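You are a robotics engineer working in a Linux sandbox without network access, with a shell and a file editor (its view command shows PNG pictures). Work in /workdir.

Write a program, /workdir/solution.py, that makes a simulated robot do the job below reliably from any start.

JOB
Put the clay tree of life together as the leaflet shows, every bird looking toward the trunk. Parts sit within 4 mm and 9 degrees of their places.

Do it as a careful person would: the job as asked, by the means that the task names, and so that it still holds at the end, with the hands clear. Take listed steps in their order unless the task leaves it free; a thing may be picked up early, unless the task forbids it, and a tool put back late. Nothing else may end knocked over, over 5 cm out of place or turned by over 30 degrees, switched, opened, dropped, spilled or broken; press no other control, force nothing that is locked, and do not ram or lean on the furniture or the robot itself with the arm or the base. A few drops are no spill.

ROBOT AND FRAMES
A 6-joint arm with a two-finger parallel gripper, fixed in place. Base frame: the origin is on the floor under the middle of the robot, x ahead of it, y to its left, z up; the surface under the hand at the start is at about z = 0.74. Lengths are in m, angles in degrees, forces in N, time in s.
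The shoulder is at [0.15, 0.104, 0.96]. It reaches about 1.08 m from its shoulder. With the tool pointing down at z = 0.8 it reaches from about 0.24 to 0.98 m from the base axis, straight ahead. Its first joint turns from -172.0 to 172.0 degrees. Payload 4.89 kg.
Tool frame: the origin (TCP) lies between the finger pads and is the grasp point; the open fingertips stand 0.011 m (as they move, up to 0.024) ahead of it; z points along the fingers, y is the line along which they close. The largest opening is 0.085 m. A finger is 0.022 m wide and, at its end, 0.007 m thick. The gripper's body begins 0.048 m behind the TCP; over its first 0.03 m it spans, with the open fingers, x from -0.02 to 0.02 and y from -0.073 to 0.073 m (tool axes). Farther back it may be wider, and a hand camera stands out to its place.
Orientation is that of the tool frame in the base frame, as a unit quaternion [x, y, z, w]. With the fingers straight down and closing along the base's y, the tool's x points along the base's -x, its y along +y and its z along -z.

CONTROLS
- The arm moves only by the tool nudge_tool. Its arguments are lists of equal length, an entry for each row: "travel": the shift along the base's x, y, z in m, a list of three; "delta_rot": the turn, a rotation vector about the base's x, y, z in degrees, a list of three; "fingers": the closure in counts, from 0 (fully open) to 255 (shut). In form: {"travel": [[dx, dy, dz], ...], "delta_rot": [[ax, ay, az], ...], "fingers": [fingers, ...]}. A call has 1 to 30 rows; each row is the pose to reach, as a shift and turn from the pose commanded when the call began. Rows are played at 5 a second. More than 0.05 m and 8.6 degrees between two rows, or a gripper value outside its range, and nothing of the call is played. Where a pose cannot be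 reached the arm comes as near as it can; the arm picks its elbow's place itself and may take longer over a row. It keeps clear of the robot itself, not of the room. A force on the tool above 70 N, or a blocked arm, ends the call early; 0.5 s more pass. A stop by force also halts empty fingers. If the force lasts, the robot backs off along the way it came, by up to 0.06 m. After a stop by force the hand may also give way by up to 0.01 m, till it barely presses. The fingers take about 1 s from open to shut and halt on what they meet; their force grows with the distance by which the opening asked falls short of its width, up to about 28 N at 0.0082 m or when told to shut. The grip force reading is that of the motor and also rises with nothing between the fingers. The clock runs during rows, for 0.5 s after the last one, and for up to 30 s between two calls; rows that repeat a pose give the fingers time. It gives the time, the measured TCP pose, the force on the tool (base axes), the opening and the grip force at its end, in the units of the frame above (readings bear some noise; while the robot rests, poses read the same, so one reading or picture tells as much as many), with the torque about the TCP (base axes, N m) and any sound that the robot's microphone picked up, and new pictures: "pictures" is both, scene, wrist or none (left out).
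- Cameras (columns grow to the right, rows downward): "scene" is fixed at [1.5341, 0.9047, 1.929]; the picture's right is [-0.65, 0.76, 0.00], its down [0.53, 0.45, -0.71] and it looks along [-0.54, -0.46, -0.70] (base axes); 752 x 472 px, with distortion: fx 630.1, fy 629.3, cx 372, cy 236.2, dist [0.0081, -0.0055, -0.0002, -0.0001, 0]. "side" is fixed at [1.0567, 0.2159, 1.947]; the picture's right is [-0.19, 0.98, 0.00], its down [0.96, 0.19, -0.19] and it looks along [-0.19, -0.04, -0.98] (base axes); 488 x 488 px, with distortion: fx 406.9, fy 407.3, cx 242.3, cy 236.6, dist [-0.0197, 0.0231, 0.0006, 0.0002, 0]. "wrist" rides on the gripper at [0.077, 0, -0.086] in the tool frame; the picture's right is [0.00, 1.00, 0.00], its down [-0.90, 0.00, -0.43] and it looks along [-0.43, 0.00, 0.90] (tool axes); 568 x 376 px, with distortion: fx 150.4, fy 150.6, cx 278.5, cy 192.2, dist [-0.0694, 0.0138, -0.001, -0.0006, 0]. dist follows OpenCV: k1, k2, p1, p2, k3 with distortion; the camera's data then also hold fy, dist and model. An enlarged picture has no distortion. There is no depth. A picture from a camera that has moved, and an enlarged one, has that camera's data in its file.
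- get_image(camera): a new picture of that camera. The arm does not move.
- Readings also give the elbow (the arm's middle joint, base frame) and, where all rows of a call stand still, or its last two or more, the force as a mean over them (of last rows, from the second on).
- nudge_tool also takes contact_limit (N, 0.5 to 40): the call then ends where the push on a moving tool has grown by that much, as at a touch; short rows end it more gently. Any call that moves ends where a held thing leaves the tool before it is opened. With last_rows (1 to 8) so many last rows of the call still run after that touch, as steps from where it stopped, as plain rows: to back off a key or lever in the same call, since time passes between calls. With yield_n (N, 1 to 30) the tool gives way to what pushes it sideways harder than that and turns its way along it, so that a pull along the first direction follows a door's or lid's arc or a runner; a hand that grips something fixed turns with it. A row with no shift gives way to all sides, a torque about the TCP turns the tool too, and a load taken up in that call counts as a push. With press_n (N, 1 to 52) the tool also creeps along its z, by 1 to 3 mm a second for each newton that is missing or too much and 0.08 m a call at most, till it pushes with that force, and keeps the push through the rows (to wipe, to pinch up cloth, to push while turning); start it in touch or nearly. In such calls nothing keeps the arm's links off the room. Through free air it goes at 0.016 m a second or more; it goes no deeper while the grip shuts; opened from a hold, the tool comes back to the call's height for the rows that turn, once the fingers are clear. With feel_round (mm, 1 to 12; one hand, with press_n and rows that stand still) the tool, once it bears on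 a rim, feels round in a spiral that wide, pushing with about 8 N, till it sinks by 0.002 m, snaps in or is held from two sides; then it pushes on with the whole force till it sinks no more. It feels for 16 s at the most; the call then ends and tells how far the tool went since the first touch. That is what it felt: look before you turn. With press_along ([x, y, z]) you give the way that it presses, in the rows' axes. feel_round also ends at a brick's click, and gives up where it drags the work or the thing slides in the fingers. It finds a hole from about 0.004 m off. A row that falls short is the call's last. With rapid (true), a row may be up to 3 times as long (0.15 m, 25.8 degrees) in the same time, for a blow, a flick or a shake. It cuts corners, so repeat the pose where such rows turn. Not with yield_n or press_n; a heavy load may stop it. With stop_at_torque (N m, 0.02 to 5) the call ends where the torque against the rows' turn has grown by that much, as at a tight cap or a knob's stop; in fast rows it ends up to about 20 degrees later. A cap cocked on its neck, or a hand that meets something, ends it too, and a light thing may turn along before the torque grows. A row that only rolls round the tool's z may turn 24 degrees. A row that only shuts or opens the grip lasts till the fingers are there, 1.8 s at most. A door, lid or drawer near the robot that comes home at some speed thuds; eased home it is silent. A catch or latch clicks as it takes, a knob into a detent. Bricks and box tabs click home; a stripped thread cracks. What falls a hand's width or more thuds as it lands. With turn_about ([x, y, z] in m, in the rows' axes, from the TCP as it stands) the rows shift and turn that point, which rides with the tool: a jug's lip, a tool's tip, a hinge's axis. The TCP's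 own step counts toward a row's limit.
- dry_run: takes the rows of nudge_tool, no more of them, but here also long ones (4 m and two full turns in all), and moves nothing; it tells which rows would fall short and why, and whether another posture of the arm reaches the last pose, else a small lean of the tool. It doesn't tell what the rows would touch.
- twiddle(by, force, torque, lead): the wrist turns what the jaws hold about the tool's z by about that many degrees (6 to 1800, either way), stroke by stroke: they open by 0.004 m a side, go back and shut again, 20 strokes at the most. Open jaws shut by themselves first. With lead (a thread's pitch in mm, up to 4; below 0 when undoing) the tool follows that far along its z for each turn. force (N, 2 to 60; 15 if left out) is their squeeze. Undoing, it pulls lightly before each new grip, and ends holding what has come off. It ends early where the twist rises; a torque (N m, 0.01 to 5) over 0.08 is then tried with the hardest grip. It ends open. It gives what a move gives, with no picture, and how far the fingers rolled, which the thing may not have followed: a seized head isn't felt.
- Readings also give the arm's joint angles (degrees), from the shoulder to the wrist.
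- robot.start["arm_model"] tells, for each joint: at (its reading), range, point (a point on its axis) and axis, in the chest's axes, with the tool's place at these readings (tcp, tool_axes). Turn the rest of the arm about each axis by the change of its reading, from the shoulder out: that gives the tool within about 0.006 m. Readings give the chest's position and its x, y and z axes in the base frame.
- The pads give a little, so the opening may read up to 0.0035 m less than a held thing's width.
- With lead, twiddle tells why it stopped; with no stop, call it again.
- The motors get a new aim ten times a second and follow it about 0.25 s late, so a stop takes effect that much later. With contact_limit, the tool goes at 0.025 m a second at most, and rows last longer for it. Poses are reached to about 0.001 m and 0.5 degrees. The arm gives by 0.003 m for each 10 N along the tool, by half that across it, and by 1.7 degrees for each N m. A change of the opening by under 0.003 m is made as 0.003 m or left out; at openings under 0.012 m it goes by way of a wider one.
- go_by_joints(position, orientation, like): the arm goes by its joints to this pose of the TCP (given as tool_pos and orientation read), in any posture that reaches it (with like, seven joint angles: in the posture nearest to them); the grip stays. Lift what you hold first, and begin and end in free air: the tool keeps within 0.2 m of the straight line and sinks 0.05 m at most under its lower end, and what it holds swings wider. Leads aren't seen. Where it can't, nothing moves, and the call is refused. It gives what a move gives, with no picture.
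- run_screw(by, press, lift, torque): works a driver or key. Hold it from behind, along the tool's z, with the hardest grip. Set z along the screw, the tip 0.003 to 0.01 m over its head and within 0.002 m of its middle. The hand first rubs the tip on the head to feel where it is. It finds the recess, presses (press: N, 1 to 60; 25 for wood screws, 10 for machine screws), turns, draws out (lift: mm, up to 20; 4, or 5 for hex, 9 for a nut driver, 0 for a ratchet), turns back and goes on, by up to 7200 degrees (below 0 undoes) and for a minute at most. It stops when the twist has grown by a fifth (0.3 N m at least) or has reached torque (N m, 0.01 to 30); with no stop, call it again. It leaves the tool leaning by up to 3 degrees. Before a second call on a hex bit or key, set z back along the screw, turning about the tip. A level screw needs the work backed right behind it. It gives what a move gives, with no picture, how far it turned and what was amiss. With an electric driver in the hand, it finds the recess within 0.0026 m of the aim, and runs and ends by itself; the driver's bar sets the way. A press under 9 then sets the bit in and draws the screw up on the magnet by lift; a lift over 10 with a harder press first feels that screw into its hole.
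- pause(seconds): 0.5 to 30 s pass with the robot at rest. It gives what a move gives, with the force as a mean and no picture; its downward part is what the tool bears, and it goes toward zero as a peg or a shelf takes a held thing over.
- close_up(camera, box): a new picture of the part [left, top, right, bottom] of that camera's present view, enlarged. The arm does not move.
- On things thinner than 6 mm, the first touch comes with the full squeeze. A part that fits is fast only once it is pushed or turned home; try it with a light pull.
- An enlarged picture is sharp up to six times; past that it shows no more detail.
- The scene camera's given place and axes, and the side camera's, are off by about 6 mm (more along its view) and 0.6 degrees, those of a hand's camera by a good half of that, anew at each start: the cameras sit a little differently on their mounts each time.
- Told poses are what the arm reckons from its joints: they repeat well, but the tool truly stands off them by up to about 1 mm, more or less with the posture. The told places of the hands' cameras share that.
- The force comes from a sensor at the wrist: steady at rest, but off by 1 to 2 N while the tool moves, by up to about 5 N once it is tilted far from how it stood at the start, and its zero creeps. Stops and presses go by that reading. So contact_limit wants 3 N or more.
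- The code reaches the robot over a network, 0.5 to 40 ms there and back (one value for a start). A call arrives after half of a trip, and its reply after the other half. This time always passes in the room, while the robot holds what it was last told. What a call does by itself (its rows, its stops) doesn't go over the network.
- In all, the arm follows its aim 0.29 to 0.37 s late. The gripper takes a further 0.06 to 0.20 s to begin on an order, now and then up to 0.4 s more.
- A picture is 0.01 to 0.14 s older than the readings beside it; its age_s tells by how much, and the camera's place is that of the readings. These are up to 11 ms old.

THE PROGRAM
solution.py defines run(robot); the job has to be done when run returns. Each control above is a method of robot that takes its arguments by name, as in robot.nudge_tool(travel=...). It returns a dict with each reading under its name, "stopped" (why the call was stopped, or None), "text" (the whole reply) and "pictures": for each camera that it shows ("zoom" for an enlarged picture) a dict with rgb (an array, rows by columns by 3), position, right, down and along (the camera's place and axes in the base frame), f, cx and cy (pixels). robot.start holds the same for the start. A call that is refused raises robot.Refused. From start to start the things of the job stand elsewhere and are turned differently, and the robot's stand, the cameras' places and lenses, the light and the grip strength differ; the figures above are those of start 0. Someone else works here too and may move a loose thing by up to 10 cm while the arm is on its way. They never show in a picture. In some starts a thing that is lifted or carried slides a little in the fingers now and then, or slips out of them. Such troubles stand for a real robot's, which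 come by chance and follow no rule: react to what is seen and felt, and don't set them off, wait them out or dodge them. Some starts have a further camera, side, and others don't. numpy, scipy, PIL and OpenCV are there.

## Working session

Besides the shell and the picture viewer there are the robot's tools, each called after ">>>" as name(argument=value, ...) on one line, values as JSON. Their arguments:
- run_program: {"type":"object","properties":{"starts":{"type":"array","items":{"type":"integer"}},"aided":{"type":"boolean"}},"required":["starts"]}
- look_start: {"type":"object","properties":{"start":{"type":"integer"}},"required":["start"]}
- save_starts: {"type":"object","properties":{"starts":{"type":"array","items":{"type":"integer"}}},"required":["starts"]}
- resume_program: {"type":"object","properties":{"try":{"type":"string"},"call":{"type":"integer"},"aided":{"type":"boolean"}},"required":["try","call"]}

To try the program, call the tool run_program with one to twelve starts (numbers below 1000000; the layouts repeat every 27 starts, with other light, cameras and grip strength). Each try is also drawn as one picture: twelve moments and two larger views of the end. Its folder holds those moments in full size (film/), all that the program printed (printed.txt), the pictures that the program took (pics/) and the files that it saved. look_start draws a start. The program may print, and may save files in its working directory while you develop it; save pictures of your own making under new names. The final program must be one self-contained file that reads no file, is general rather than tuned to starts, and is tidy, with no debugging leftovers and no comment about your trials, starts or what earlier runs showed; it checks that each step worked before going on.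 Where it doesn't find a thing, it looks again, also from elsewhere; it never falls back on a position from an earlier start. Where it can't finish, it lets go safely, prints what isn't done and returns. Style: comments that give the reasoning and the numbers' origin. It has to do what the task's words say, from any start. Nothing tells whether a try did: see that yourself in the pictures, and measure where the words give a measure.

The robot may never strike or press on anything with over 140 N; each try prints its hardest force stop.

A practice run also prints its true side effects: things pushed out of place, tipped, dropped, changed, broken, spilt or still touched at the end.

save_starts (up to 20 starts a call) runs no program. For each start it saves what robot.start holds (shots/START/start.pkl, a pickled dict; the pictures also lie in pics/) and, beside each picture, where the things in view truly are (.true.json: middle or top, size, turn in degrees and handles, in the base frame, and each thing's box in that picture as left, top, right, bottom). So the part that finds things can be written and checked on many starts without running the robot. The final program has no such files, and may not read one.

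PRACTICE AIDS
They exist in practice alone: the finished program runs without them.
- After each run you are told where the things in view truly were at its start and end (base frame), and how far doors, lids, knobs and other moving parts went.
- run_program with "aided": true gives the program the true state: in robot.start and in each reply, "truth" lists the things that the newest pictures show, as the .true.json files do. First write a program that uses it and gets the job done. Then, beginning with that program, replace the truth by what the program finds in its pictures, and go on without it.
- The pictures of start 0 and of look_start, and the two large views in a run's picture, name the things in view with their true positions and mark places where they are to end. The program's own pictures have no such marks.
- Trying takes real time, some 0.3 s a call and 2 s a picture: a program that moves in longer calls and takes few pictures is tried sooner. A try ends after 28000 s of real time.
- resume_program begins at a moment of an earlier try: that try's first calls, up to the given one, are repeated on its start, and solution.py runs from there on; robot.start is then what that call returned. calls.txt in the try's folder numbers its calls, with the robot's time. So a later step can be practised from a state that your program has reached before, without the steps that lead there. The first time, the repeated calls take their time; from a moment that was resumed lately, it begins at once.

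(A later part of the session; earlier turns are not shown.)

```bash
cd /workdir/dev; wc -l p*.py; ls /workdir; cat p8_job.py
```

```text
    15 p0_head.py
   211 p1_geom.py
   184 p2_shapes.py
    25 p2a_colours.py
   299 p3_vision.py
    89 p4_body.py
   354 p5_scene.py
   411 p6_plan.py
   123 p7_arm.py
   642 p8_job.py
    26 probe_links.py
    38 probe_links2.py
  2417 total
dev
dev_bak_014
dev_bak_025
dev_bak_027
dev_bak_029
dev_bak_030
dev_bak_031
mont.py
pics
runs
shots
show_true.py
solution.py
start0


# ---------------------------------------------------------------------------
# The job
# ---------------------------------------------------------------------------

class GiveUp(Exception):
    """Nothing more can be tried."""


def cube(point, half):
    return point + CORNERS * half


class Job:
    TABLE = 0.74  # as told; the foot later gives the board's true level
    # Where (mm; toward the trunk, and across) to aim at a joint, try by try. A bough that is
    # pressed tips outward, which mends an aim too far out but not one too far in.
    AIMS = [(-0.2, 0), (-0.2, 0), (-1, 0), (0.6, 0), (-0.2, 0.9), (-0.2, -0.9), (-1.8, 0), (1.4, 0)]

    def __init__(self, robot):
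        self.robot, self.arm = robot, Arm(robot)
        self.scene = Scene(pose((2, 0, self.TABLE + BOARD_THICKNESS)))
        self.root = Slot('foot', None, 0, 0, 0)
        self.steps = leaflet_steps(self.root)
        self.move, self.grip = None, None  # the move under way, and its thing's pose in the tool frame
        self.stocktaking = {slot for slot in self.steps if 'trunk' in slot.kind.name}  # due before these slots
        self.strangers = 0  # how often something unknown was seen beside the part for this slot

    # ----- Getting about -----

    @property
    def load(self):
        return self.scene.held and (self.scene.held.shape, self.grip)

    def room(self):
        return Room(self.scene, self.arm.shoulder)

    def planner(self, thing, scene=None):
        return Planner(scene or self.scene, self.arm.shoulder, thing)

    def travel(self, goal, opening=None):
        """Goes to a pose through free air. False if there is no way."""
        arm = self.arm
        routes = self.room().routes(arm.aim, goal, max(arm.width, opening or 0), self.load)
        path = next(filter(arm.can_follow, itertools.islice(routes, 12)), None)
        if path:
            if opening:
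                arm.prepare_fingers(opening)
            arm.follow(path, 0.03 if self.load else 0.045)
        return bool(path)

    def go_aloft(self, pan):
        """Goes high above the table, in a direction from the shoulder. False if there is no way."""
        return self.travel(shifted(turn(Z, pan) @ pose((0.55, 0, 0.25), DOWN), self.arm.shoulder))

    def go(self, goal, opening=None):
        """Goes to a pose. One behind the tree may be open only from high up on one side."""
        pan = heading(goal[:3, 3] - self.arm.shoulder)
        if not (self.travel(goal, opening)
                or any(self.go_aloft(pan + aside) and self.travel(goal, opening) for aside in (25, -25))):
            raise Mishap('there is no free way for the hand')

    def look_from(self, point, distance, azimuth, zenith, points):
        """A list with one view of the points, taken from about that direction; empty if there is no such place."""
        arm = self.arm
        opening = arm.width if self.load else WIDTHS[-1] * MM
        places = self.room().viewpoints(point, distance, azimuth, zenith, arm.mount[:3, 3], opening)
        for tool in itertools.islice(places, 6):
            if self.travel(tool, None if self.load else opening):
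                return [arm.look(points, self.load)]
        return []

    # ----- Finding things -----

    def overview(self, round_):
        """Views of the whole board and the table round it; each round looks from other sides.
        From 0.43 m the wide lens takes in the board's depth, with about 1.2 mm to an enlarged pixel."""
        board = self.scene.board
        plans = ([(x, 0, 90, 15) for x in (-0.36, -0.12, 0.12, 0.36)],
                 [(x, 0, 90 - 70 * np.sign(x), 25) for x in (-0.48, -0.27, -0.09, 0.09, 0.27, 0.48)],
                 [(x, -0.05, 90 + 90 * np.sign(x), 38) for x in (-0.5, -0.3, -0.05, 0.05, 0.3, 0.5)])
        plan = plans[round_][::1 if apply(inverse(board), self.arm.tool[:3, 3])[0] < 0 else -1]
        views = [view for x, y, azimuth, zenith in plan for view in
                 self.look_from(apply(board, (x, y, 0)), 0.43, heading(board[:3, 0]) + azimuth, zenith,
                                apply(board, (x, y, 0) + CORNERS * (0.19, 0.23, 0)))]
        if not views:
            raise Mishap('there is no free way for the hand')
        return views

    def locate_board(self):
        """From a fixed camera or, failing that, with the hand's camera from high above."""
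        level, arm, views = self.scene.level, self.arm, []
        merit, board = highest(find_board([View(picture)], level, arm.shoulder)
                               for name, picture in self.robot.start['pictures'].items() if name != 'wrist')
        for pan in (0, 40, -40):
            if merit < 0.9 and self.go_aloft(pan):
                views.append(View(self.robot.get_image(camera='wrist')['pictures']['wrist']))
                merit, board = highest([(merit, board), find_board(views, level, arm.shoulder)])
        if merit < 0.5:
            raise GiveUp('the board was not found')
        return board

    def fit_board(self, views):
        scene = self.scene
        info = trust((30, 30, 0.01), (0.01, 0.01, 3))
        scene.board = fit(BOARD, scene.board, views, scene.screens(), (25, 12, 6, 3), info=info).place
        scene.leaflet = find_leaflet(views, scene.board).place

    def views_round_foot(self):
        foot, ahead = self.scene.foot, heading(self.scene.board[:3, 1])
        sides = ((-140, 28), (-70, 8), (0, 25), (70, 8), (140, 25))
        sides = sides[::1 if Posture(self.arm.tool, self.arm.shoulder).angles[5] > 0 else -1]
        return [view for turned, zenith in sides for view in
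                self.look_from(foot.centre, 0.24, ahead + turned, zenith, cube(foot.centre, (0.065, 0.065, 0.03)))]

    def calibrate_on_foot(self, overview):
        """Measures the foot and the camera's mount together. False unless all close views agree.
        Only the overview, where the foot is off the middle, tells its spin from the camera's roll."""
        arm, foot, views = self.arm, self.scene.foot, self.views_round_foot()
        place, correction = calibrate(foot.shape, foot.place, views, arm.correction)
        agreements = [fit(foot.shape, place, [view], (), (1,), info=trust(0.01, 0.01)).agreement for view in views]
        if len(views) < 3 or min(agreements) < 0.6:
            return False
        place, arm.correction = calibrate(foot.shape, place, views + overview, correction)
        foot.place = tenon_direction(upright(place), views)
        foot.slot, self.root.thing = self.root, foot
        return True

    def first_survey(self):
        """Finds the board, the leaflet and the foot, sets the camera right on the foot, and finds the parts."""
        arm, scene = self.arm, self.scene
        arm.follow([shifted(arm.aim, Z * max(self.TABLE + 0.38 - arm.aim[2, 3], 0))])  # above the leaflet
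        scene.board = self.locate_board()
        for round_ in (0, 0, 1, 2):
            views = self.overview(round_)
            arm.grey[:] = board_grey(views, scene.board)
            self.fit_board(views)
            scene.things = []
            # The camera is not yet set right, so the foot's edges match only in part.
            merit, place = scene.find_one(self.root.kind, scene.clues(views))
            if merit > 0.2:
                scene.things = [Thing(self.root.kind, place)]
                if self.calibrate_on_foot(views):
                    break
        else:
            raise GiveUp('the foot was not found')
        scene.board[2, 3] = scene.foot.place[2, 3]
        self.fit_board(views)
        self.survey(views)

    def survey(self, views):
        """Finds the loose parts in an overview, and looks from other sides for any that are missing."""
        scene = self.scene
        scene.things = [t for t in scene.things if t.slot or not scene.has_vanished(t, views)]
        scene.search(views, scene.missing())
        for round_ in (1, 2):
            if scene.missing():
                scene.search(self.overview(round_), scene.missing())
        if scene.missing():  # what was taken for a chance match gets another hearing next time
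            scene.phantoms = []

    def inspect(self, thing):
        """Settles what a doubtful thing is and how it lies, from two sides."""
        scene, half = self.scene, thing.shape.radius + 25 * MM
        toward = heading(self.arm.shoulder - thing.centre)
        distance = max(0.22, 2.2 * thing.shape.radius)
        views = [view for turned in (-50, 50) for view in
                 self.look_from(thing.centre, distance, toward + turned, 32, cube(thing.centre, (half, half, 0.02)))]
        scene.things.remove(thing)
        merit, place = scene.find_one(thing.kind, scene.clues(views), thing.centre)
        if merit < scene.least_merit:
            scene.phantoms.append(thing)
            raise Mishap(f'what looked like the {thing.kind.name} is not')
        thing.place, thing.views, thing.doubtful = place, views, False
        scene.things.append(thing)

    def look_at(self, thing):
        half = min(thing.shape.radius, 0.1) + 12 * MM
        return self.arm.look(cube(thing.centre, (half, half, thing.shape.centre[2])))

    def confirm(self, thing):
        """Measures a loose thing from where the hand waits over it."""
        scene, kind, view = self.scene, thing.kind, self.look_at(thing)
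        others, standing = scene.later([thing]), thing.stands
        clues = others.clues([view])
        spins = np.arange(0, kind.symmetry or 1, 180 if 'bough' in kind.name else 45) if standing else [0]
        merit, place = highest(others.judge(kind, thing.place @ turn(Z, spin), clues, others.shapes(),
                                            (5, 3, 2, 1), standing) for spin in spins)
        if merit < scene.least_merit:
            scene.things.remove(thing)
            raise Mishap(f'the {kind.name} is no longer where it was')
        if not standing:
            place = scene.settle(kind, place, [view] + thing.views, others.shapes(), (2, 1), False).place
        thing.place = place
        self.mind_strangers(view, thing.centre)

    def mind_strangers(self, view, point):
        """Asks for a new survey, though not time and again, if something unknown is near a point."""
        if self.strangers < 1 and self.scene.has_stranger(view, point):
            self.strangers += 1
            raise Mishap('something has come into the way')

    # ----- Taking and setting down -----

    def take(self, move):
        """Picks the thing up. False if it turned out to stand so that the move needs a new plan."""
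        arm, scene, thing, grasp = self.arm, self.scene, move.thing, move.grasp
        planned = thing.place
        self.go(shifted(planned @ grasp.tool, move.way), grasp.opening)
        self.confirm(thing)
        distance, turned = apart(planned, thing.place)
        # Within about the fingers' spare room, the plan can simply move along with the thing.
        if distance > 5 * MM or turned > 15 or self.planner(thing).access(grasp)[1] is None:
            return False
        above = shifted(thing.place @ grasp.tool, move.way)
        arm.follow([above], 0.01)
        try:
            grip = self.close_on(move)
        except Mishap:
            arm.move_fingers(grasp.opening)
            arm.follow([above], 0.015)
            raise
        finally:
            scene.things.remove(thing)
        scene.held, self.move, self.grip, thing.views = thing, move, grip, []
        if grasp.manner != TUG:
            arm.follow([shifted(arm.aim, move.way)], 0.012)
        return True

    def close_on(self, move):
        """Brings the fingers round the thing and shuts them; returns its pose in the tool frame.
        A last look just before the fingers get there shows whether it has been moved meanwhile."""
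        arm, thing, grasp = self.arm, move.thing, move.grasp
        tool = thing.place @ grasp.tool
        for goal in (shifted(tool, unit(move.way) * min(grasp.overlap + 10 * MM, 0.08)), tool):
            if arm.feel(goal, 4 * MM, 4) and apart(arm.tool, goal)[0] > 2 * MM:
                raise Mishap(f'the hand met something on its way to the {thing.kind.name}')
            if goal is not tool:
                found = fit(thing.shape, thing.place, [self.look_at(thing)], self.scene.shapes(thing), (2, 1),
                            info=trust(1, 1))
                if found.count > 60 and found.agreement < PRESENT:
                    raise Mishap(f'the {thing.kind.name} is no longer where it was')
        grip = inverse(arm.tool) @ thing.place
        arm.move_fingers(0)
        if not grasp.holds_at(arm.width):
            raise Mishap(f'the fingers missed the {thing.kind.name}')
        return grip

    def look_at_load(self, points):
        """Measures how the thing sits in the fingers, in a view that takes in these points too;
        returns the view and the share of matching edges. One view hardly tells a shift toward the
        camera from a slide down the fingers, so the height is let go only where the rest won't fit."""
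        arm, shape = self.arm, self.scene.held.shape
        near = shape.points[abs(shape.points[:, 0]) < 0.055][::7]
        view = arm.look(np.vstack([apply(arm.tool @ self.grip, 1.15 * (near - shape.centre) + shape.centre), points]))
        expected = view.hand @ self.grip
        frame = turn(Z, heading(view.hand[:3, 1]) - 90)  # upright, with y along the closing
        firm, slid, free = (fit(shape, expected, [view], (), spans, info=trust(shift, tilt, frame))
                            for spans, shift, tilt in (((2, 1), (1, 1, 0.03), (0.7, 0.7, 3)),
                                                       ((8, 5, 3, 2, 1), (0.1, 1, 5), (0.7, 0.7, 3)),
                                                       ((8, 5, 3, 2, 1), (3, 2, 4), (3, 10, 12))))
        strayed = abs((firm.place - expected)[:3, 3] @ frame[:3, 0]) > 0.9 * MM
        # The more a fit was free to change, the more it has to gain; and not just by hiding edges.
        _, found = highest((found.agreement - handicap, found)
                           for found, handicap in ((firm, 0.06 * strayed), (slid, 0.04), (free, 0.08))
                           if found.matches >= 0.95 * firm.matches)
        if found.agreement > PRESENT:
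            self.grip = inverse(view.hand) @ found.place
        view.screens.append((shape, view.hand @ self.grip))
        return view, found.agreement

    def let_go(self, rise):
        arm, scene, thing = self.arm, self.scene, self.scene.held
        thing.place = arm.tool @ self.grip
        arm.move_fingers(self.move.grasp.opening)
        scene.things.append(thing)
< truncated lines 306-380 >
... found again')
        self.relocate(self.root, place)
        views = self.views_of_tree() if tree[1:] else self.views_round_foot()
        self.refit(self.root, views)

        def match(place):
            change = place @ inverse(foot.place)
            return sum(fit(t.shape, change @ t.place, views, (), (3, 2), info=trust(1, 1)).agreement for t in tree[1:])

        spun = [foot.place @ turn(Z, spin) for spin in range(0, 360, 30)]
        self.relocate(self.root, max(spun, key=match) if tree[1:] else tenon_direction(foot.place, views))

    def audit(self):
        """Checks the tree from two sides. Slots whose parts are gone are emptied, and a part that
        left the fingers may have dropped into its slot. Returns the slots whose parts sit badly."""
        scene, views, due = self.scene, self.views_of_tree(), self.due()
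        if due and due.parent.thing and due.kind in scene.missing():
            self.register(due, Thing(due.kind, due.seat()))
            scene.things.append(due.thing)
        filled, askew = [slot for slot in self.steps if slot.thing], []
        for slot in filled:
            thing = slot.thing
            self.refit(slot, views)
            if any(other.parent is slot for other in filled):
                continue  # the parts that it carries vouch for it
            found = fit(thing.shape, thing.place, views, scene.shapes(thing), (4, 2, 1), info=trust(1, 1))
            if found.agreement > 0.5 and slot.admits(found.place):
                continue
            if slot is due or scene.has_vanished(thing, views):
                scene.things.remove(thing)
                slot.thing = None
            elif found.count > 100:
                askew.append(slot)
        return askew

    # ----- Building -----

    def due(self):
        return next((slot for slot in self.steps if slot.thing is None), None)

    def register(self, slot, thing):
        slot.thing, thing.slot = thing, slot

    def mount(self, move, slot):
        """Puts the thing in the fingers into its slot."""
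        arm, thing, grasp = self.arm, self.scene.held, move.grasp
        way_round = turn(Z, heading((inverse(slot.seat()) @ move.goal)[:3, 0]))
        height = hover_height(thing.kind, grasp)
        for aim in self.AIMS:
            tool = slot.seat() @ way_round @ inverse(self.grip)
            # A pitched hand waits back along its fingers, or the part would hide its seat.
            if not (grasp.pitch > 0 and self.travel(shifted(tool, tool[:3, 2] * height / tool[2, 2]))):
                self.go(shifted(tool, Z * height))
            view, agreement = self.look_at_load(cube(slot.seat()[:3, 3], (0.022, 0.022, 0.012)))
            if agreement < PRESENT:
                raise Mishap(f'the {thing.kind.name} is not in the fingers as it should be')
            if self.refit(slot.parent, [view]) < PRESENT:
                raise Mishap(f'the {slot.parent.kind.name} is no longer where it was')
            tool = slot.seat() @ way_round @ inverse(self.grip)
            inward = unit((self.scene.foot.place - slot.seat())[:3, 3] * (1, 1, 0)) if slot.lever else X
            tool = shifted(tool, (aim[0] * inward + aim[1] * np.cross(Z, inward)) * MM)
            if self.room().along(tool, grasp.opening, Z * height) < 0.5 * MM:
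                raise Mishap(f'the {thing.kind.name} has slid too far in the fingers')
            arm.follow([shifted(tool, Z * height)], 0.015)
            if self.insert(tool, slot):
                break
            arm.follow([shifted(tool, Z * height)], 0.012)
        else:
            raise Mishap(f'the {thing.kind.name} would not go in')
        self.straighten(slot, self.grip)
        self.register(slot, thing)
        if not thing.kind.symmetry:  # a round part takes its seat's axes, to pass them on
            self.grip = self.grip @ inverse(way_round)
        self.let_go(height)
        if self.refit(slot, [self.look_at(thing)]) < PRESENT or not slot.admits(thing.place):
            raise Mishap(f'the {thing.kind.name} does not sit right')

    def insert(self, tool, slot):
        """Lowers the part onto its joint; True if it went all the way. The push lets the bevels
        guide it, and stays at a third of what tips the foot (12 N at the long bough's end)."""
        arm = self.arm
        arm.home_in(shifted(tool, Z * (slot.depth + 2 * MM)))
        arm.feel(shifted(tool, -Z * MM), 0.8 * MM, np.interp(slot.lever, (0.05, 0.135), (8, 4)))
        gap = arm.tool[2, 3] - tool[2, 3]
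        if gap > 4 * MM or not self.move.grasp.holds_at(arm.width):  # a miss stops it 12 mm up or more
            return False
        if slot.parent is self.root:  # the bare foot is a loose thing too, and may have been moved just now
            foot = self.scene.foot
            view = arm.look(cube(foot.centre, (0.065, 0.065, 0.03)), self.load)
            return fit(foot.shape, foot.place, [view], (), (2, 1), info=trust(1, 1)).agreement > PRESENT
        return slot.lever < 0.06 or self.is_on(slot, gap)

    def is_on(self, slot, gap):
        """Far out, a part that misses its joint just tips the tree in the play of its joints,
        and the hand feels nothing. So a view has to tell whether the part below has given way."""
        scene, below, seat = self.scene, slot.parent.thing, slot.seat()[:3, 3]
        view = self.arm.look(cube(seat + Z * 0.015, (0.06, 0.06, 0.02)), self.load)
        pivot = scene.foot.place[:3, 3] + Z * 0.6 * (seat[2] - scene.level)
        fits = []
        for drop in (-gap, slot.depth - gap):
            tipped = about(pivot, unit(np.cross(Z, seat - pivot)), np.degrees(drop / slot.lever))
            others = [(t.shape, tipped @ t.place) for t in scene.things if t.slot and t is not below]
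            fits.append(fit(below.shape, tipped @ below.place, [view], others, (2, 1),
                            info=trust((1, 1, 0.03), (0.03, 0.03, 2))))
        return fits[0].count < 25 or fits[0].agreement > fits[1].agreement + 0.15

    def swung_by(self, place):
        """How far (m, degrees) a pose far out on a bough is off the line of the foot's tenon."""
        x, y, _ = apply(inverse(self.scene.foot.place), place[:3, 3])
        return abs(y), np.degrees(np.arctan(y / x))

    def straighten(self, slot, grip):
        """Swings a bough that has turned in the play of its joints back in line with the foot,
        by a part far out on it that the hand holds. One degree is 2.4 mm at the cups, and
        the job allows 4; under 1.6 mm the arm's own error would undo the gain."""
        if slot.lever > 0.06:
            distance, twist = self.swung_by(self.arm.tool @ grip)
            back = about(self.scene.foot.place[:3, 3], Z, -twist)
            if distance > 1.6 * MM and not self.arm.feel(back @ self.arm.aim, 0.8 * MM, 3):
                self.relocate(slot.bough, back @ slot.bough.thing.place)

    def true_up(self):
        """Takes hold of a part again to straighten its bough, the lower one first. False if all are straight."""
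        arm = self.arm
        carriers = [slot.parent for slot in self.steps if slot.thing]
        outer = [slot for slot in self.steps if slot.thing and slot.lever > 0.06 and slot not in carriers]
        for slot in sorted(outer, key=lambda slot: -slot.lever):
            thing = slot.thing
            if self.swung_by(slot.seat())[0] < 2.4 * MM or thing.shifts > 5:
                continue
            thing.shifts += 3
            move = self.planner(thing).best([g for g in grasps(thing.kind) if g.for_tree], lambda _: [(0, thing.place)])
            if move:
                self.go(shifted(thing.place @ move.grasp.tool, move.way), move.grasp.opening)
                if self.refit(slot, [self.look_at(thing)]) < PRESENT:
                    raise Mishap(f'the {thing.kind.name} is no longer where it was')
                try:
                    self.straighten(slot, self.close_on(move))
                finally:
                    arm.move_fingers(move.grasp.opening)
                    arm.follow([shifted(arm.aim, move.way)], 0.012)
                return True
        return False

    def shift(self, things, plans=Planner.SURE_PLANS):
        """Moves one of these things to a better place, by the first plan that suits; False if none does."""
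        for plan in plans:
            moves = [plan(self.planner(thing)) for thing in things if thing.shifts < 7]
            if any(moves):
                move = min(filter(None, moves), key=lambda move: move.cost + move.thing.shifts)
                if self.take(move):
                    move.thing.shifts += 1
                    (self.slide if move.grasp.manner == TUG else self.set_down)(move)
                return True
        return False

    def loosen(self, things):
        """Shifts one of these things by any means, or else what is in its way; False if nothing can be done."""
        return (self.shift(things)
                or any(self.shift(others) for thing in things for others in self.planner(thing).hindrances())
                or self.shift(things, [Planner.snatched_away]))

    def make_room(self):
        """Moves away a loose part that the tree would keep the arm from by the time of its turn, or
        stands up one that lies, as that takes a lot of room. False if there is none."""
        scene = self.scene
        for thing in scene.loose():
            if thing.lies and thing.shifts < 4 and self.shift([thing]):
                return True
            last = max(i for i, slot in enumerate(self.steps) if slot.kind is thing.kind)
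            tree = [Thing(slot.kind, slot.seat()) for slot in self.steps[:last + 1] if slot.thing is None]
            rest = [other for other in scene.loose() if other is not thing]
            if thing.shifts < 2:
                # The move has to be worth its risk: a poor grasp then, and a clearly better one now.
                then = self.planner(thing, scene.later(rest, tree)).grasp_cost(6)
                if then > 1.5 and then > self.planner(thing, scene.later(rest)).grasp_cost(5) + 0.8:
                    if self.shift([thing]) if then < 6 else self.loosen([thing]):
                        return True
        return False

    def advance(self, slot):
        """Does the next thing that brings a part into this slot."""
        scene = self.scene
        for thing in scene.loose():
            if thing.doubtful:
                return self.inspect(thing)
        if slot in self.stocktaking:
            if self.make_room():
                return
            if slot.kind.name == 'tall trunk':
                self.audit()  # the last chance to mend the lower tier
            if not self.true_up():
                self.stocktaking.remove(slot)
            return
        things = scene.loose(slot.kind)
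        if not things:
            raise Mishap(f'the {slot.kind.name} was not found')
        moves = [self.planner(thing).onto_tree(slot) for thing in things]
        if any(moves):
            move = min(filter(None, moves), key=lambda move: move.cost)
            if self.take(move):
                self.mount(move, slot)
                self.strangers = 0
                print(f'Placed the {slot.kind.name}.')
        elif not self.loosen(things):
            raise GiveUp(f'the {slot.kind.name} cannot be taken')

    def empty_hand(self):
        """Sets down what the fingers still hold."""
        arm, scene = self.arm, self.scene
        if scene.held:
            scene.held.place = arm.tool @ self.grip
            move = self.planner(scene.held).out_of_hand(self.move)
            if move is None:
                raise GiveUp(f'there is no room to set the {scene.held.kind.name} down')
            self.set_down(move)

    def recover(self):
        """Takes stock after a mishap: the fingers, the foot, the tree and the table."""
        arm, scene = self.arm, self.scene
        if arm.has_leant:
            arm.follow([shifted(arm.aim, Z * 0.03)], 0.012)
            scene.caution, arm.has_leant = scene.caution + 5 * MM, False
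        if scene.held:
            arm.move_fingers(0)
            if not self.move.grasp.holds_at(arm.width):
                scene.held = None
        views = self.overview(0)
        foot = fit(scene.foot.shape, scene.foot.place, views, scene.shapes(scene.foot),
                   info=trust((1, 1, 0.03), (0.03, 0.03, 2)))
        distance, turned = apart(foot.place, scene.foot.place)
        if foot.agreement < 0.55 or distance > 1.5 * MM or turned > 1.5:
            self.follow_tree(views)
        if self.steps[0].thing or self.steps[0].kind in scene.missing():
            self.audit()
        self.survey(views)
        self.stocktaking.add(self.due())
        self.empty_hand()

    def build(self):
        """Works through the slots, and returns those whose parts sit badly in the end. The limits
        leave room for moving every part several times, and for six mishaps at any one slot."""
        mishaps = dict.fromkeys(self.steps + [None], 0)
        troubled = False
        for _ in range(120):
            slot = self.due()
            self.scene.least_merit = 0.7 - 0.04 * mishaps[slot]  # the light may be poor for this part
            try:
                if self.root.thing is None:
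                    self.first_survey()
                elif troubled:
                    self.recover()
                elif slot:
                    self.advance(slot)
                else:
                    askew = self.audit()
                    if not self.due() and not self.true_up():
                        return askew
                troubled = False
            except Mishap as mishap:
                mishaps[slot] += 1
                if mishaps[slot] > 6:
                    raise GiveUp(mishap)
                print(f'Looking again: {mishap}.')
                troubled = True
        raise GiveUp('it took too many tries')

    def withdraw(self):
        """Leaves the hand empty, and high above everything."""
        arm, scene = self.arm, self.scene
        for _ in range(2):
            with contextlib.suppress(GiveUp, Mishap):
                self.empty_hand()
        if scene.held:  # it is lowered until it bears on something, so that it does not fall
            arm.feel(shifted(arm.aim, Z * (scene.level - arm.aim[2, 3])), 2 * MM, 3)
            self.let_go(LIFT)
        self.travel(shifted(arm.aim, Z * max(scene.level + 0.4 - arm.aim[2, 3], 0)))


def run(robot):
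    job = Job(robot)
    try:
        askew = ', '.join(slot.kind.name for slot in job.build())
        print(f'All parts are on, but these may not sit right: {askew}.' if askew else 'The tree is complete.')
    except (GiveUp, Mishap) as reason:
        left = ', '.join(slot.kind.name for slot in job.steps if slot.thing is None)
        print(f'Stopped because {reason}. Not placed: {left}.')
    try:
        job.withdraw()
    except (GiveUp, Mishap) as reason:
        print(f'The hand could not withdraw: {reason}.')
```

```bash
cd /workdir/dev; sed -n 300,385p p8_job.py
```

```text
    def slide(self, move):
        """Draws the thing in the fingers over the ground, as far as it will come."""
        thing = self.scene.held
        try:
            self.arm.feel(shifted(self.arm.aim, (move.goal - thing.place)[:3, 3]), 3 * MM, 6)
        finally:
            self.let_go(LIFT)
            thing.doubtful = True

    # ----- Measuring the tree -----

    def relocate(self, slot, place):
        """Gives a part on the tree a new pose, and takes along what it carries."""
        change = place @ inverse(slot.thing.place)
        for other in [self.root] + self.steps:
            if other.thing and other.rests_on(slot):
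                other.thing.place = change @ other.thing.place

    def refit(self, slot, views):
        """Measures a part on the tree and returns the share of its edges that match. It stands
        level at the height that the parts below give it, which one view could not tell as well.
        A bough may have swung by some degrees in the play of its joints; a trunk hardly shows its spin."""
        thing, start = slot.thing, upright(slot.thing.place)
        if slot.parent:
            start[2, 3] = slot.seat()[2, 3]
        info = trust((0.5, 0.5, 0.03), (0.03, 0.03, 0.1 if 'trunk' in thing.kind.name else 2))
        best = None
        for twist in (0, 2, -2, 4, -4) if 'bough' in thing.kind.name else (0,):
            self.relocate(slot, start @ turn(Z, twist))
            found = fit(thing.shape, thing.place, views, self.scene.shapes(thing), (4, 2, 1), info=info)
            best = found if best is None or found.agreement > best.agreement + 0.05 else best
            if best.agreement > 0.75:
                break
        self.relocate(slot, best.place if best.agreement > PRESENT else start)
        return best.agreement if best.count > 20 else 0.5  # what is hidden is taken on trust

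    def views_of_tree(self):
        """Views of the whole tree from both of its broad sides."""
        foot = self.scene.foot.place
        top = max(slot.thing.centre[2] for slot in [self.root] + self.steps if slot.thing) - foot[2, 3] + 0.04
        box = apply(foot, cube(Z * top / 2, (0.16, 0.04, top / 2)))
        return [view for side in (90, -90) for view in
                self.look_from(apply(foot, Z * top * 0.6), 0.3, heading(foot[:3, 0]) + side, 42, box)]

    def follow_tree(self, views):
        """Finds the foot anew after it has been moved, and its spin by the parts on it."""
        scene, foot = self.scene, self.scene.foot
        tree = [slot.thing for slot in [self.root] + self.steps if slot.thing]
        others = scene.later(tree)
        merit, place = others.find_one(foot.kind, others.clues(views))
        if merit < 0.4:
            raise Mishap('the foot was not found again')
        self.relocate(self.root, place)
        views = self.views_of_tree() if tree[1:] else self.views_round_foot()
        self.refit(self.root, views)

        def match(place):
            change = place @ inverse(foot.place)
            return sum(fit(t.shape, change @ t.place, views, (), (3, 2), info=trust(1, 1)).agreement for t in tree[1:])

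        spun = [foot.place @ turn(Z, spin) for spin in range(0, 360, 30)]
        self.relocate(self.root, max(spun, key=match) if tree[1:] else tenon_direction(foot.place, views))

    def audit(self):
        """Checks the tree from two sides. Slots whose parts are gone are emptied, and a part that
        left the fingers may have dropped into its slot. Returns the slots whose parts sit badly."""
        scene, views, due = self.scene, self.views_of_tree(), self.due()
        if due and due.parent.thing and due.kind in scene.missing():
            self.register(due, Thing(due.kind, due.seat()))
            scene.things.append(due.thing)
        filled, askew = [slot for slot in self.steps if slot.thing], []
        for slot in filled:
            thing = slot.thing
            self.refit(slot, views)
            if any(other.parent is slot for other in filled):
                continue  # the parts that it carries vouch for it
            found = fit(thing.shape, thing.place, views, scene.shapes(thing), (4, 2, 1), info=trust(1, 1))
            if found.agreement > 0.5 and slot.admits(found.place):
                continue
            if slot is due or scene.has_vanished(thing, views):
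                scene.things.remove(thing)
                slot.thing = None
            elif found.count > 100:
                askew.append(slot)
        return askew
```

```bash
cd /workdir/dev; cat p5_scene.py; cat p0_head.py; cat make.py ed.py
```

```text
# ---------------------------------------------------------------------------
# What is on the table, and finding it in pictures
# ---------------------------------------------------------------------------

class Thing:
    def __init__(self, kind, place):
        self.kind, self.shape, self.place = kind, kind.shape, place
        self.slot = None  # where it sits on the tree, once it does
        self.doubtful = False  # whether it needs a closer look before it is taken
        self.views = []  # such closer looks
        self.shifts = 0  # how often it has been moved about on the board

    @property
    def centre(self):
        return apply(self.place, self.shape.centre)

    @property
    def tilt(self):
        return angle(self.place[:3, 2], Z)

    @property
    def stands(self):
        return self.tilt < 2 + 2 * self.kind.lean

    @property
    def lies(self):
        return self.tilt > 30


def upright(place):
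    """The pose with its z axis swung to the vertical."""
    return pose(place[:3, 3], rotation(swing(place[:3, 2], Z)) @ place[:3, :3])


def highest(results):
    """The best of some (merit, pose) pairs."""
    return max(results, key=lambda result: result[0], default=(0, None))


class Clues:
    """How much each pixel of a view speaks for (up to 1) or against (-0.5) each colour.
    A colour that the board or the table has too counts for little."""

    def __init__(self, view, screens):
        self.view = view
        self.like = np.array([view.likeness(view.rgb / view.grey, colour) for colour in range(len(COLOURS))])
        ground = self.like[[COLOUR_NAMES.index('board'), COLOUR_NAMES.index('wood')]].max(0)
        self.votes = self.like * (1.5 - 0.7 * ground) - 0.5
        self.open = np.ones(ground.shape, bool)
        for shape, place in screens + view.screens:
            self.open &= ~view.silhouette(shape, place, 2)
        self.open[[0, -1]] = self.open[:, [0, -1]] = False

    def claim(self, shape, place):
        """Takes the pixels that a known thing explains out of the search."""
        own = self.like[np.unique(shape.colour[:-1])].max(0) > 0.2
        own = np.uint8(self.view.silhouette(shape, place, 2) & own)
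        self.open &= cv2.dilate(own, np.ones((3, 3), np.uint8)) == 0  # with its blurred border

    def spots(self, colour, size, height):
        """(strength, pixel) of the blobs of a colour that are about `size` in radius."""
        view = self.view
        sigma = size / view.pixel_size(view.on_plane(view.size / 2, height)[0])
        shrink = max(sigma / 4, 1)
        paint = np.float32(np.maximum(self.votes[colour], 0) * self.open)
        paint = cv2.resize(paint, None, fx=1 / shrink, fy=1 / shrink, interpolation=cv2.INTER_AREA)
        blob = cv2.GaussianBlur(paint, (0, 0), sigma / shrink) - cv2.GaussianBlur(paint, (0, 0), 2.5 * sigma / shrink)
        rows, columns = np.nonzero((blob == cv2.dilate(blob, np.ones((9, 9), np.uint8))) & (blob > 0.03))
        return [(blob[r, c], (np.array([c, r]) + 0.5) * shrink) for r, c in zip(rows, columns)]

    def tally(self, shape, place, shifts):
        """For each shift of the shape: the mean vote for its colours, and the share of it in sight."""
        view, centre = self.view, apply(place, shape.centre)
        if not view.inside(view.project(centre), -0.7 * shape.radius / view.pixel_size(centre)):
            return np.zeros((2, len(shifts)))
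        box = view.project(apply(place, shape.points[::9]))
        low, high = box.min(0), box.max(0) + 1
        pixels = pixel_grid(low, high, np.sqrt(np.prod(high - low)) / 22).reshape(-1, 2)
        colour = shape.cast(place, view.eye, view.rays(pixels))[1]
        at = pixels[colour >= 0] + (view.project(centre + shifts) - view.project(centre))[:, None]
        x, y = np.moveaxis(np.clip(np.round(at), 0, view.size - 1).astype(int), -1, 0)
        seen = self.open[y, x]
        return np.array([(self.votes[colour[colour >= 0], y, x] * seen).sum(1), seen.sum(1)]) / max(x.shape[1], 1)


def colour_match(shape, place, clues, reach=0.0):
    """The best mean vote within `reach` of a pose, and the pose that gets it."""
    steps = np.linspace(-reach, reach, 13 if reach else 1)
    shifts = np.array([(x, y, 0) for x in steps for y in steps])
    votes, seen = sum(c.tally(shape, place, shifts) for c in clues)
    score = votes / np.maximum(seen, 0.8)
    return score.max(), shifted(place, shifts[score.argmax()])


@functools.lru_cache(None)
def attitudes(kind, standing):
    """The ways in which a part may stand or lie, in steps of about 10 mm at its rim."""
    step = min(20, np.degrees(10 * MM / kind.shape.radius))
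    if standing:
        return [turn(Z, spin) for spin in np.arange(0, kind.symmetry or step, step)]
    points = kind.shape.points - kind.shape.points.mean(0)
    rests = [turn(X, 180)] if kind.name == 'cup' else []
    for spin in np.arange(0, kind.symmetry or 1, 180 if 'bough' in kind.name else 45):
        # On its side it comes to rest where its middle is lowest.
        leans = [turn(X, lean) @ turn(Z, spin) for lean in range(70, 112, 3)]
        rests.append(max(leans, key=lambda lean: apply(lean, points)[:, 2].min()))
    return [turn(Z, yaw) @ rest for rest in rests for yaw in np.arange(0, 360, step)]


class Scene:
    def __init__(self, board):
        self.board, self.leaflet, self.things = board, None, []
        self.held = None  # the thing in the fingers, which is not among the things meanwhile
        self.phantoms = []  # chance matches that a closer look did not bear out
        self.caution = 0.0  # further room for the arm's links, once one of them has touched something
        self.least_merit = 0.7  # what a match needs to count as a part; see `judge`

    @property
    def level(self):
        return self.board[2, 3]

    @property
    def foot(self):
        return next((thing for thing in self.things if thing.kind.name == 'foot'), None)

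    def over_board(self, points, inset=0.0):
        return np.all(abs(apply(inverse(self.board), points)[..., :2]) < BOARD_HALF - inset, -1)

    def on_table(self, point):
        """Whether a point is over the table round the board, and not behind the leaflet."""
        (x, y, _), (along, behind, _) = (apply(inverse(place), point) for place in (self.board, self.leaflet))
        return abs(x) < 0.7 and -0.2 < y < 0.4 and not (abs(along) < 0.23 and behind > 0.01)

    def ground(self, points, inset=0.0):
        return self.level - BOARD_THICKNESS * ~self.over_board(points, inset)

    def rested(self, shape, place):
        """The pose raised or lowered until the shape touches the board or the table."""
        points = apply(place, shape.points)
        return shifted(place, -Z * (points[:, 2] - self.ground(points, 2 * MM)).min())

    def screens(self):
        return [] if self.leaflet is None else [(LEAFLET, self.leaflet)]

    def shapes(self, *skip):
        """(shape, pose) of everything that stands on the board or the table."""
        return ([(t.shape, t.place) for t in self.things if t not in skip] + self.screens()
                + [(shape, self.board @ place) for shape, place in FITTINGS])

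    def later(self, gone, new=()):
        """A scene as it would be without some things and with others."""
        scene = copy.copy(self)
        scene.things = [thing for thing in self.things if thing not in gone] + list(new)
        return scene

    def loose(self, kind=None):
        return [t for t in self.things if t.slot is None and t.kind.holds and kind in (None, t.kind)]

    def settle(self, kind, place, views, others, spans, standing):
        """Fits a part that rests on the ground, which fixes its distance from the camera."""
        for holder in apply(self.board, HOLDERS):
            # From above, a candle is hard to tell from its pale holder; but that fixes its lower end.
            if standing and kind.name == 'candle' and np.linalg.norm(holder - place[:3, 3]) < 13 * MM:
                return fit(kind.shape, pose(holder), views, others, (2, 1), info=trust((0.5, 0.5, 0.3), 0.7))
        info = trust((20, 20, 0.3), (kind.lean, kind.lean, 20)) if standing else trust((20, 20, 1.5), 15)
        for span in spans:
            prior = self.rested(kind.shape, upright(place) if standing else place)
            start = pose(prior[:3, 3], place[:3, :3]) if standing else place
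            found = fit(kind.shape, start, views, others, (span,), prior, info)
            place = found.place
        return found

    def judge(self, kind, place, clues, others, spans, standing):
        """(merit, pose) after a fit. The merit adds up matching edges and colours: a true
        part gets about 0.8 to 1.4, a chance match under 0.7."""
        shape, found = kind.shape, self.settle(kind, place, [c.view for c in clues], others, spans, standing)
        centre = apply(found.place, shape.centre)
        for thing in self.things:  # two things cannot fill the same space
            if np.linalg.norm(apply(thing.place, thing.shape.points) - centre, axis=1).min() < 5 * MM:
                return 0, None
        edges = found.agreement * min(1, found.count / 120)
        return edges + colour_match(shape, found.place, clues)[0] / 2, found.place

    def identify(self, kind, guesses, clues, standing):
        """The best (merit, pose) near the guessed poses. Colours narrow them down for the fit."""
        shape, others = kind.shape, self.shapes()
        ranked = [colour_match(shape, guess, clues, max(12 * MM, kind.spot)) for guess in guesses]
        ranked.sort(key=lambda r: -r[0])
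        spans = (shape.radius / MM / 25 + 2, 3, 2)
        least = 0 if kind.name == 'foot' else 0.12  # clay is so like wood that its votes are weak
        best = highest(self.judge(kind, place, clues, others, spans, standing)
                       for score, place in ranked[:3 if standing else 6] if score > max(least, ranked[0][0] - 0.15))
        if standing and 0.3 < best[0] < 1 and kind.name != 'foot':  # perhaps it leans on something
            leaning = self.judge(kind, best[1], clues, others, (8, 6, 4, 3, 2), False)
            best = leaning if leaning[0] > best[0] + 0.15 else best
        if not standing and best[0] > 0.3 and kind.name == 'candle':
            # Its long sides match just as well if it is shifted along its length, or end for end.
            places = [best[1] @ about(shape.centre, X, flip) @ pose(Z * along * MM)
                      for flip in (0, 180) for along in (-5, 0, 5)]
            best = highest([best] + [self.judge(kind, place, clues, others, (4, 3, 2), False) for place in places])
        return best

    def guesses(self, kind, colour, view, pixel, standing):
        """Poses in which a part shows the middle of its patch of this colour at the pixel."""
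        shape = kind.shape
        patch = np.vstack([points for points, c in zip(shape.skins, shape.colour) if c == colour]).mean(0)
        for attitude in attitudes(kind, standing):
            offset, lowest = apply(attitude, patch), apply(attitude, shape.points[::3])[:, 2].min()
            for level in (self.level, self.level - BOARD_THICKNESS):
                place = shifted(attitude, view.on_plane(pixel, level - lowest + offset[2])[0] - offset)
                centre = apply(place, shape.centre)
                if level in (self.ground(centre, 15 * MM), self.ground(centre, -10 * MM)):
                    yield place

    def seeds(self, kind, clues, near):
        """The strongest spots of a part's key colours that lie on the table, no two together."""
        height = self.level + kind.shape.centre[2] * 0.7
        spots = [(strength, colour, c.view, pixel) for c in clues for colour in kind.keys
                 for strength, pixel in c.spots(colour, kind.spot, height)]
        seeds, taken = [], []
        for _, colour, view, pixel in sorted(spots, key=lambda s: -s[0]):
            point = view.on_plane(pixel, height)[0]
            if not (self.over_board(point) if kind.name == 'foot' else self.on_table(point)):
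                continue
            if near is not None and np.linalg.norm((point - near)[:2]) > kind.shape.radius + 25 * MM:
                continue
            if all(np.linalg.norm(point - other) > 2 * kind.spot + 4 * MM for other in taken):
                seeds.append((colour, view, pixel))
                taken.append(point)
        return seeds[:3 + 3 * len(kind.keys)]

    def find_one(self, kind, clues, near=None):
        """The best (merit, pose) of a kind among the unclaimed pixels. Most parts stand,
        so other attitudes are tried only if no spot is a good standing one."""
        seeds, best = self.seeds(kind, clues, near), (0, None)
        for standing in (True, False)[:1 if kind.name == 'foot' else 2]:
            for seed in seeds[:None if standing else 5]:
                found = self.identify(kind, list(self.guesses(kind, *seed, standing)), clues, standing)
                best = highest([best, found])
                if best[0] > 1.15:
                    break
            if best[0] > 1 and Thing(kind, best[1]).stands:
                break
        return best

    def clues(self, views):
        """Clues in which the known things have claimed their pixels."""
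        clues = [Clues(view, self.screens()) for view in views]
        for thing, c in itertools.product(self.things + self.phantoms, clues):
            c.claim(thing.shape, thing.place)
        return clues

    def missing(self):
        known = [thing.kind for thing in self.things + [self.held] if thing]
        return [kind for kind in KINDS.values() for _ in range(kind.count - known.count(kind))]

    def search(self, views, kinds):
        """Adds a part of each of these kinds, if one can be seen in the views."""
        clues = self.clues(views)
        for kind in kinds:
            merit, place = self.find_one(kind, clues)
            if merit > self.least_merit:
                thing = Thing(kind, place)
                # One view cannot tell the attitude of a part that lies, nor its level at the board's edge.
                thing.doubtful = merit < 0.8 or not thing.stands or not self.over_board(place[:3, 3], 8 * MM)
                self.things.append(thing)
                for c in clues:
                    c.claim(kind.shape, place)

    def has_vanished(self, thing, views):
        """Whether a thing's place is in sight, and shows neither its edges nor its colours."""
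        clues = [Clues(view, self.screens()) for view in views]
        for c, other in itertools.product(clues, self.things):
            if other is not thing and other.slot and not thing.slot:
                c.open &= ~c.view.silhouette(other.shape, other.place)
        seen = sum(c.tally(thing.shape, thing.place, np.zeros((1, 3)))[1, 0] for c in clues)
        edges = fit(thing.shape, thing.place, views, self.shapes(thing), (2,), info=trust(1, 2)).agreement
        merit = edges + colour_match(thing.shape, thing.place, clues, 1.5 * MM)[0] / 2
        return seen > 0.5 and merit < (0.35 if thing.slot else 0.45)

    def has_stranger(self, view, point):
        """Whether something coloured is on the board near a point where nothing should be."""
        hsv = to_hsv(view.rgb / view.grey)
        odd = (hsv[..., 1] > 0.3) & (hsv[..., 2] > 0.2) & view.silhouette(HAND_ROOM, pose(point))
        odd &= view.silhouette(BOARD, self.board) & ~view.silhouette(BOARD_RIM, self.board)
        pixel = view.pixel_size(point)
        for shape, place in self.shapes() + view.screens:
            odd &= ~view.silhouette(shape, place, 5 * MM / pixel + 2)
        odd = cv2.morphologyEx(np.uint8(odd), cv2.MORPH_OPEN, np.ones((3, 3), np.uint8))
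        return odd.sum() * (pixel / MM) ** 2 > 80  # mm^2; the least part shows about 150


def find_board(views, level, shoulder):
    """(merit, rough pose) of the board: the rectangle in the arm's reach that is grey inside and has
    wood around it, on a map of the table's plane with 6 mm cells. A perfect match would get 2."""
    cell, half = 6 * MM, 230
    grid = pixel_grid((-half, -half), (half + 1, half + 1), 1) * cell
    points = np.dstack([grid + shoulder[:2], np.full(grid.shape[:2], level)])
    grey, wood, weight = np.zeros((3,) + grid.shape[:2], np.float32)
    for view in views:
        pixels = view.project(points)
        colours = view.sample(pixels)
        hue, _, value = np.moveaxis(to_hsv(colours), -1, 0)
        warmth = 1 - colours[..., 2] / np.maximum(value, 0.01)  # under any cast the board has little of it
        seen, pale = view.inside(pixels, 2) & (value > 0.35), np.clip((0.24 - warmth) / 0.06, -1, 1)
        grey += seen * pale
        wood += seen * np.where(abs(hue - 30) < 16, -pale, -np.maximum(pale, 0))
        weight += seen
    maps, size = np.dstack([grey, wood]) / np.maximum(weight, 1)[..., None], np.int32(np.round(2 * BOARD_HALF / cell))
    in_reach = abs(np.linalg.norm(grid, axis=2) - 0.65) < 0.3

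    def best_at(yaw):
        matrix = cv2.getRotationMatrix2D((half, half), float(yaw), 1)
        turned = cv2.warpAffine(maps, matrix, in_reach.shape)
        inner, outer = (cv2.boxFilter(turned, -1, tuple(size + extra), normalize=False) for extra in (0, 8))
        score = in_reach * (inner[..., 0] / size.prod() + (outer - inner)[..., 1] / ((size + 8).prod() - size.prod()))
        row, column = np.unravel_index(score.argmax(), score.shape)
        middle = (cv2.invertAffineTransform(matrix) @ (column, row, 1) - half) * cell + shoulder[:2]
        return score.max(), pose((*middle, level)) @ turn(Z, yaw)

    merit, board = highest(best_at(yaw) for yaw in np.arange(0, 180, 1.5))
    return merit, board @ turn(Z, 180 * (board[:2, 1] @ (board[:3, 3] - shoulder)[:2] > 0))  # y toward the robot


def board_grey(views, board):
    return np.median(np.vstack([view.rgb[view.silhouette(BOARD, board)] for view in views]), 0).astype(np.float32)


def find_leaflet(views, board):
    """The best fit of the leaflet along the board's near edge."""
    info = trust((50, 20, 0.3), (0.05, 0.05, 3), board)
    fits = [fit(LEAFLET, board @ pose((x, 0.197, -0.009)), views, (), (25, 12, 5), info=info)
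            for x in np.arange(-0.2, 0.21, 0.04)]
    return max(fits, key=lambda found: found.agreement)


def tenon_direction(foot, views):
    """The foot's leaves repeat every 30 degrees. Of these six ways, the tenon lies in the
    one whose edges and creases show the strongest shading."""
    probe = Shape(tenon('clay', 0, 43, 18, 12, 16) + block('wood', (-8, -5, 58), (8, 5, 59.05)))

    def shading(place):
        steps = []
        for view in views:
            found = outline(view, probe, place, view.screens)
            if found is not None:
                pixels, normals = found[:2]
                near, far = view.sample(np.array([pixels - 2 * normals, pixels + 2 * normals]))
                steps.append(np.minimum(abs(near - far).sum(1), 0.4).mean())
        return sum(steps)

    return max((foot @ turn(Z, spin) for spin in range(0, 180, 30)), key=shading)
"""Builds the clay tree of life as its leaflet shows.

The leaflet's order: on the foot go the short trunk and the long bough, and on that, from the
trunk outward, two pink flowers, two blue birds and two cups; then the tall trunk and the short
bough with two orange flowers and two white birds; then the sun, and last the candles.

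Every part is modelled by a few solids. Its colours tell where it is, and a fit of the model's
outline to enlarged pictures of the hand's camera tells its pose. That camera's mount is
measured on the foot first, as the joints leave only about a millimetre of play. A part is
measured before it is taken, again in the fingers together with its seat, and once more after
it is let go. One that lies, or stands where no good grasp is free, is first stood up elsewhere
on the board. After any mishap the robot looks over the table and the tree anew, and goes on
from what it sees.
"""

import sys
from devlib import src
parts=['p1_geom.py','p2a_colours.py','p2_shapes.py','p3_vision.py','p4_body.py','p5_scene.py','p6_plan.py','p7_arm.py','p8_job.py']
import os
if os.path.exists('p0_head.py'): parts.insert(0,'p0_head.py')
text=''.join(open(p).read() for p in parts+sys.argv[1:])
compile(text,'solution.py','exec'); open('/workdir/solution.py','w').write(text); print(text.count('\n'),'lines')
def sub(path,*pairs):
    s=open(path).read()
    for a,b in zip(pairs[::2],pairs[1::2]):
        assert s.count(a)==1,(path,s.count(a),a[:70])
        s=s.replace(a,b)
    open(path,'w').write(s)
def cut(path,start,end,new):
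    s=open(path).read(); assert s.count(start)==1,(path,start); a=s.index(start); b=s.index(end,a+1) if end else len(s)
    open(path,'w').write(s[:a]+new+s[b:])
```

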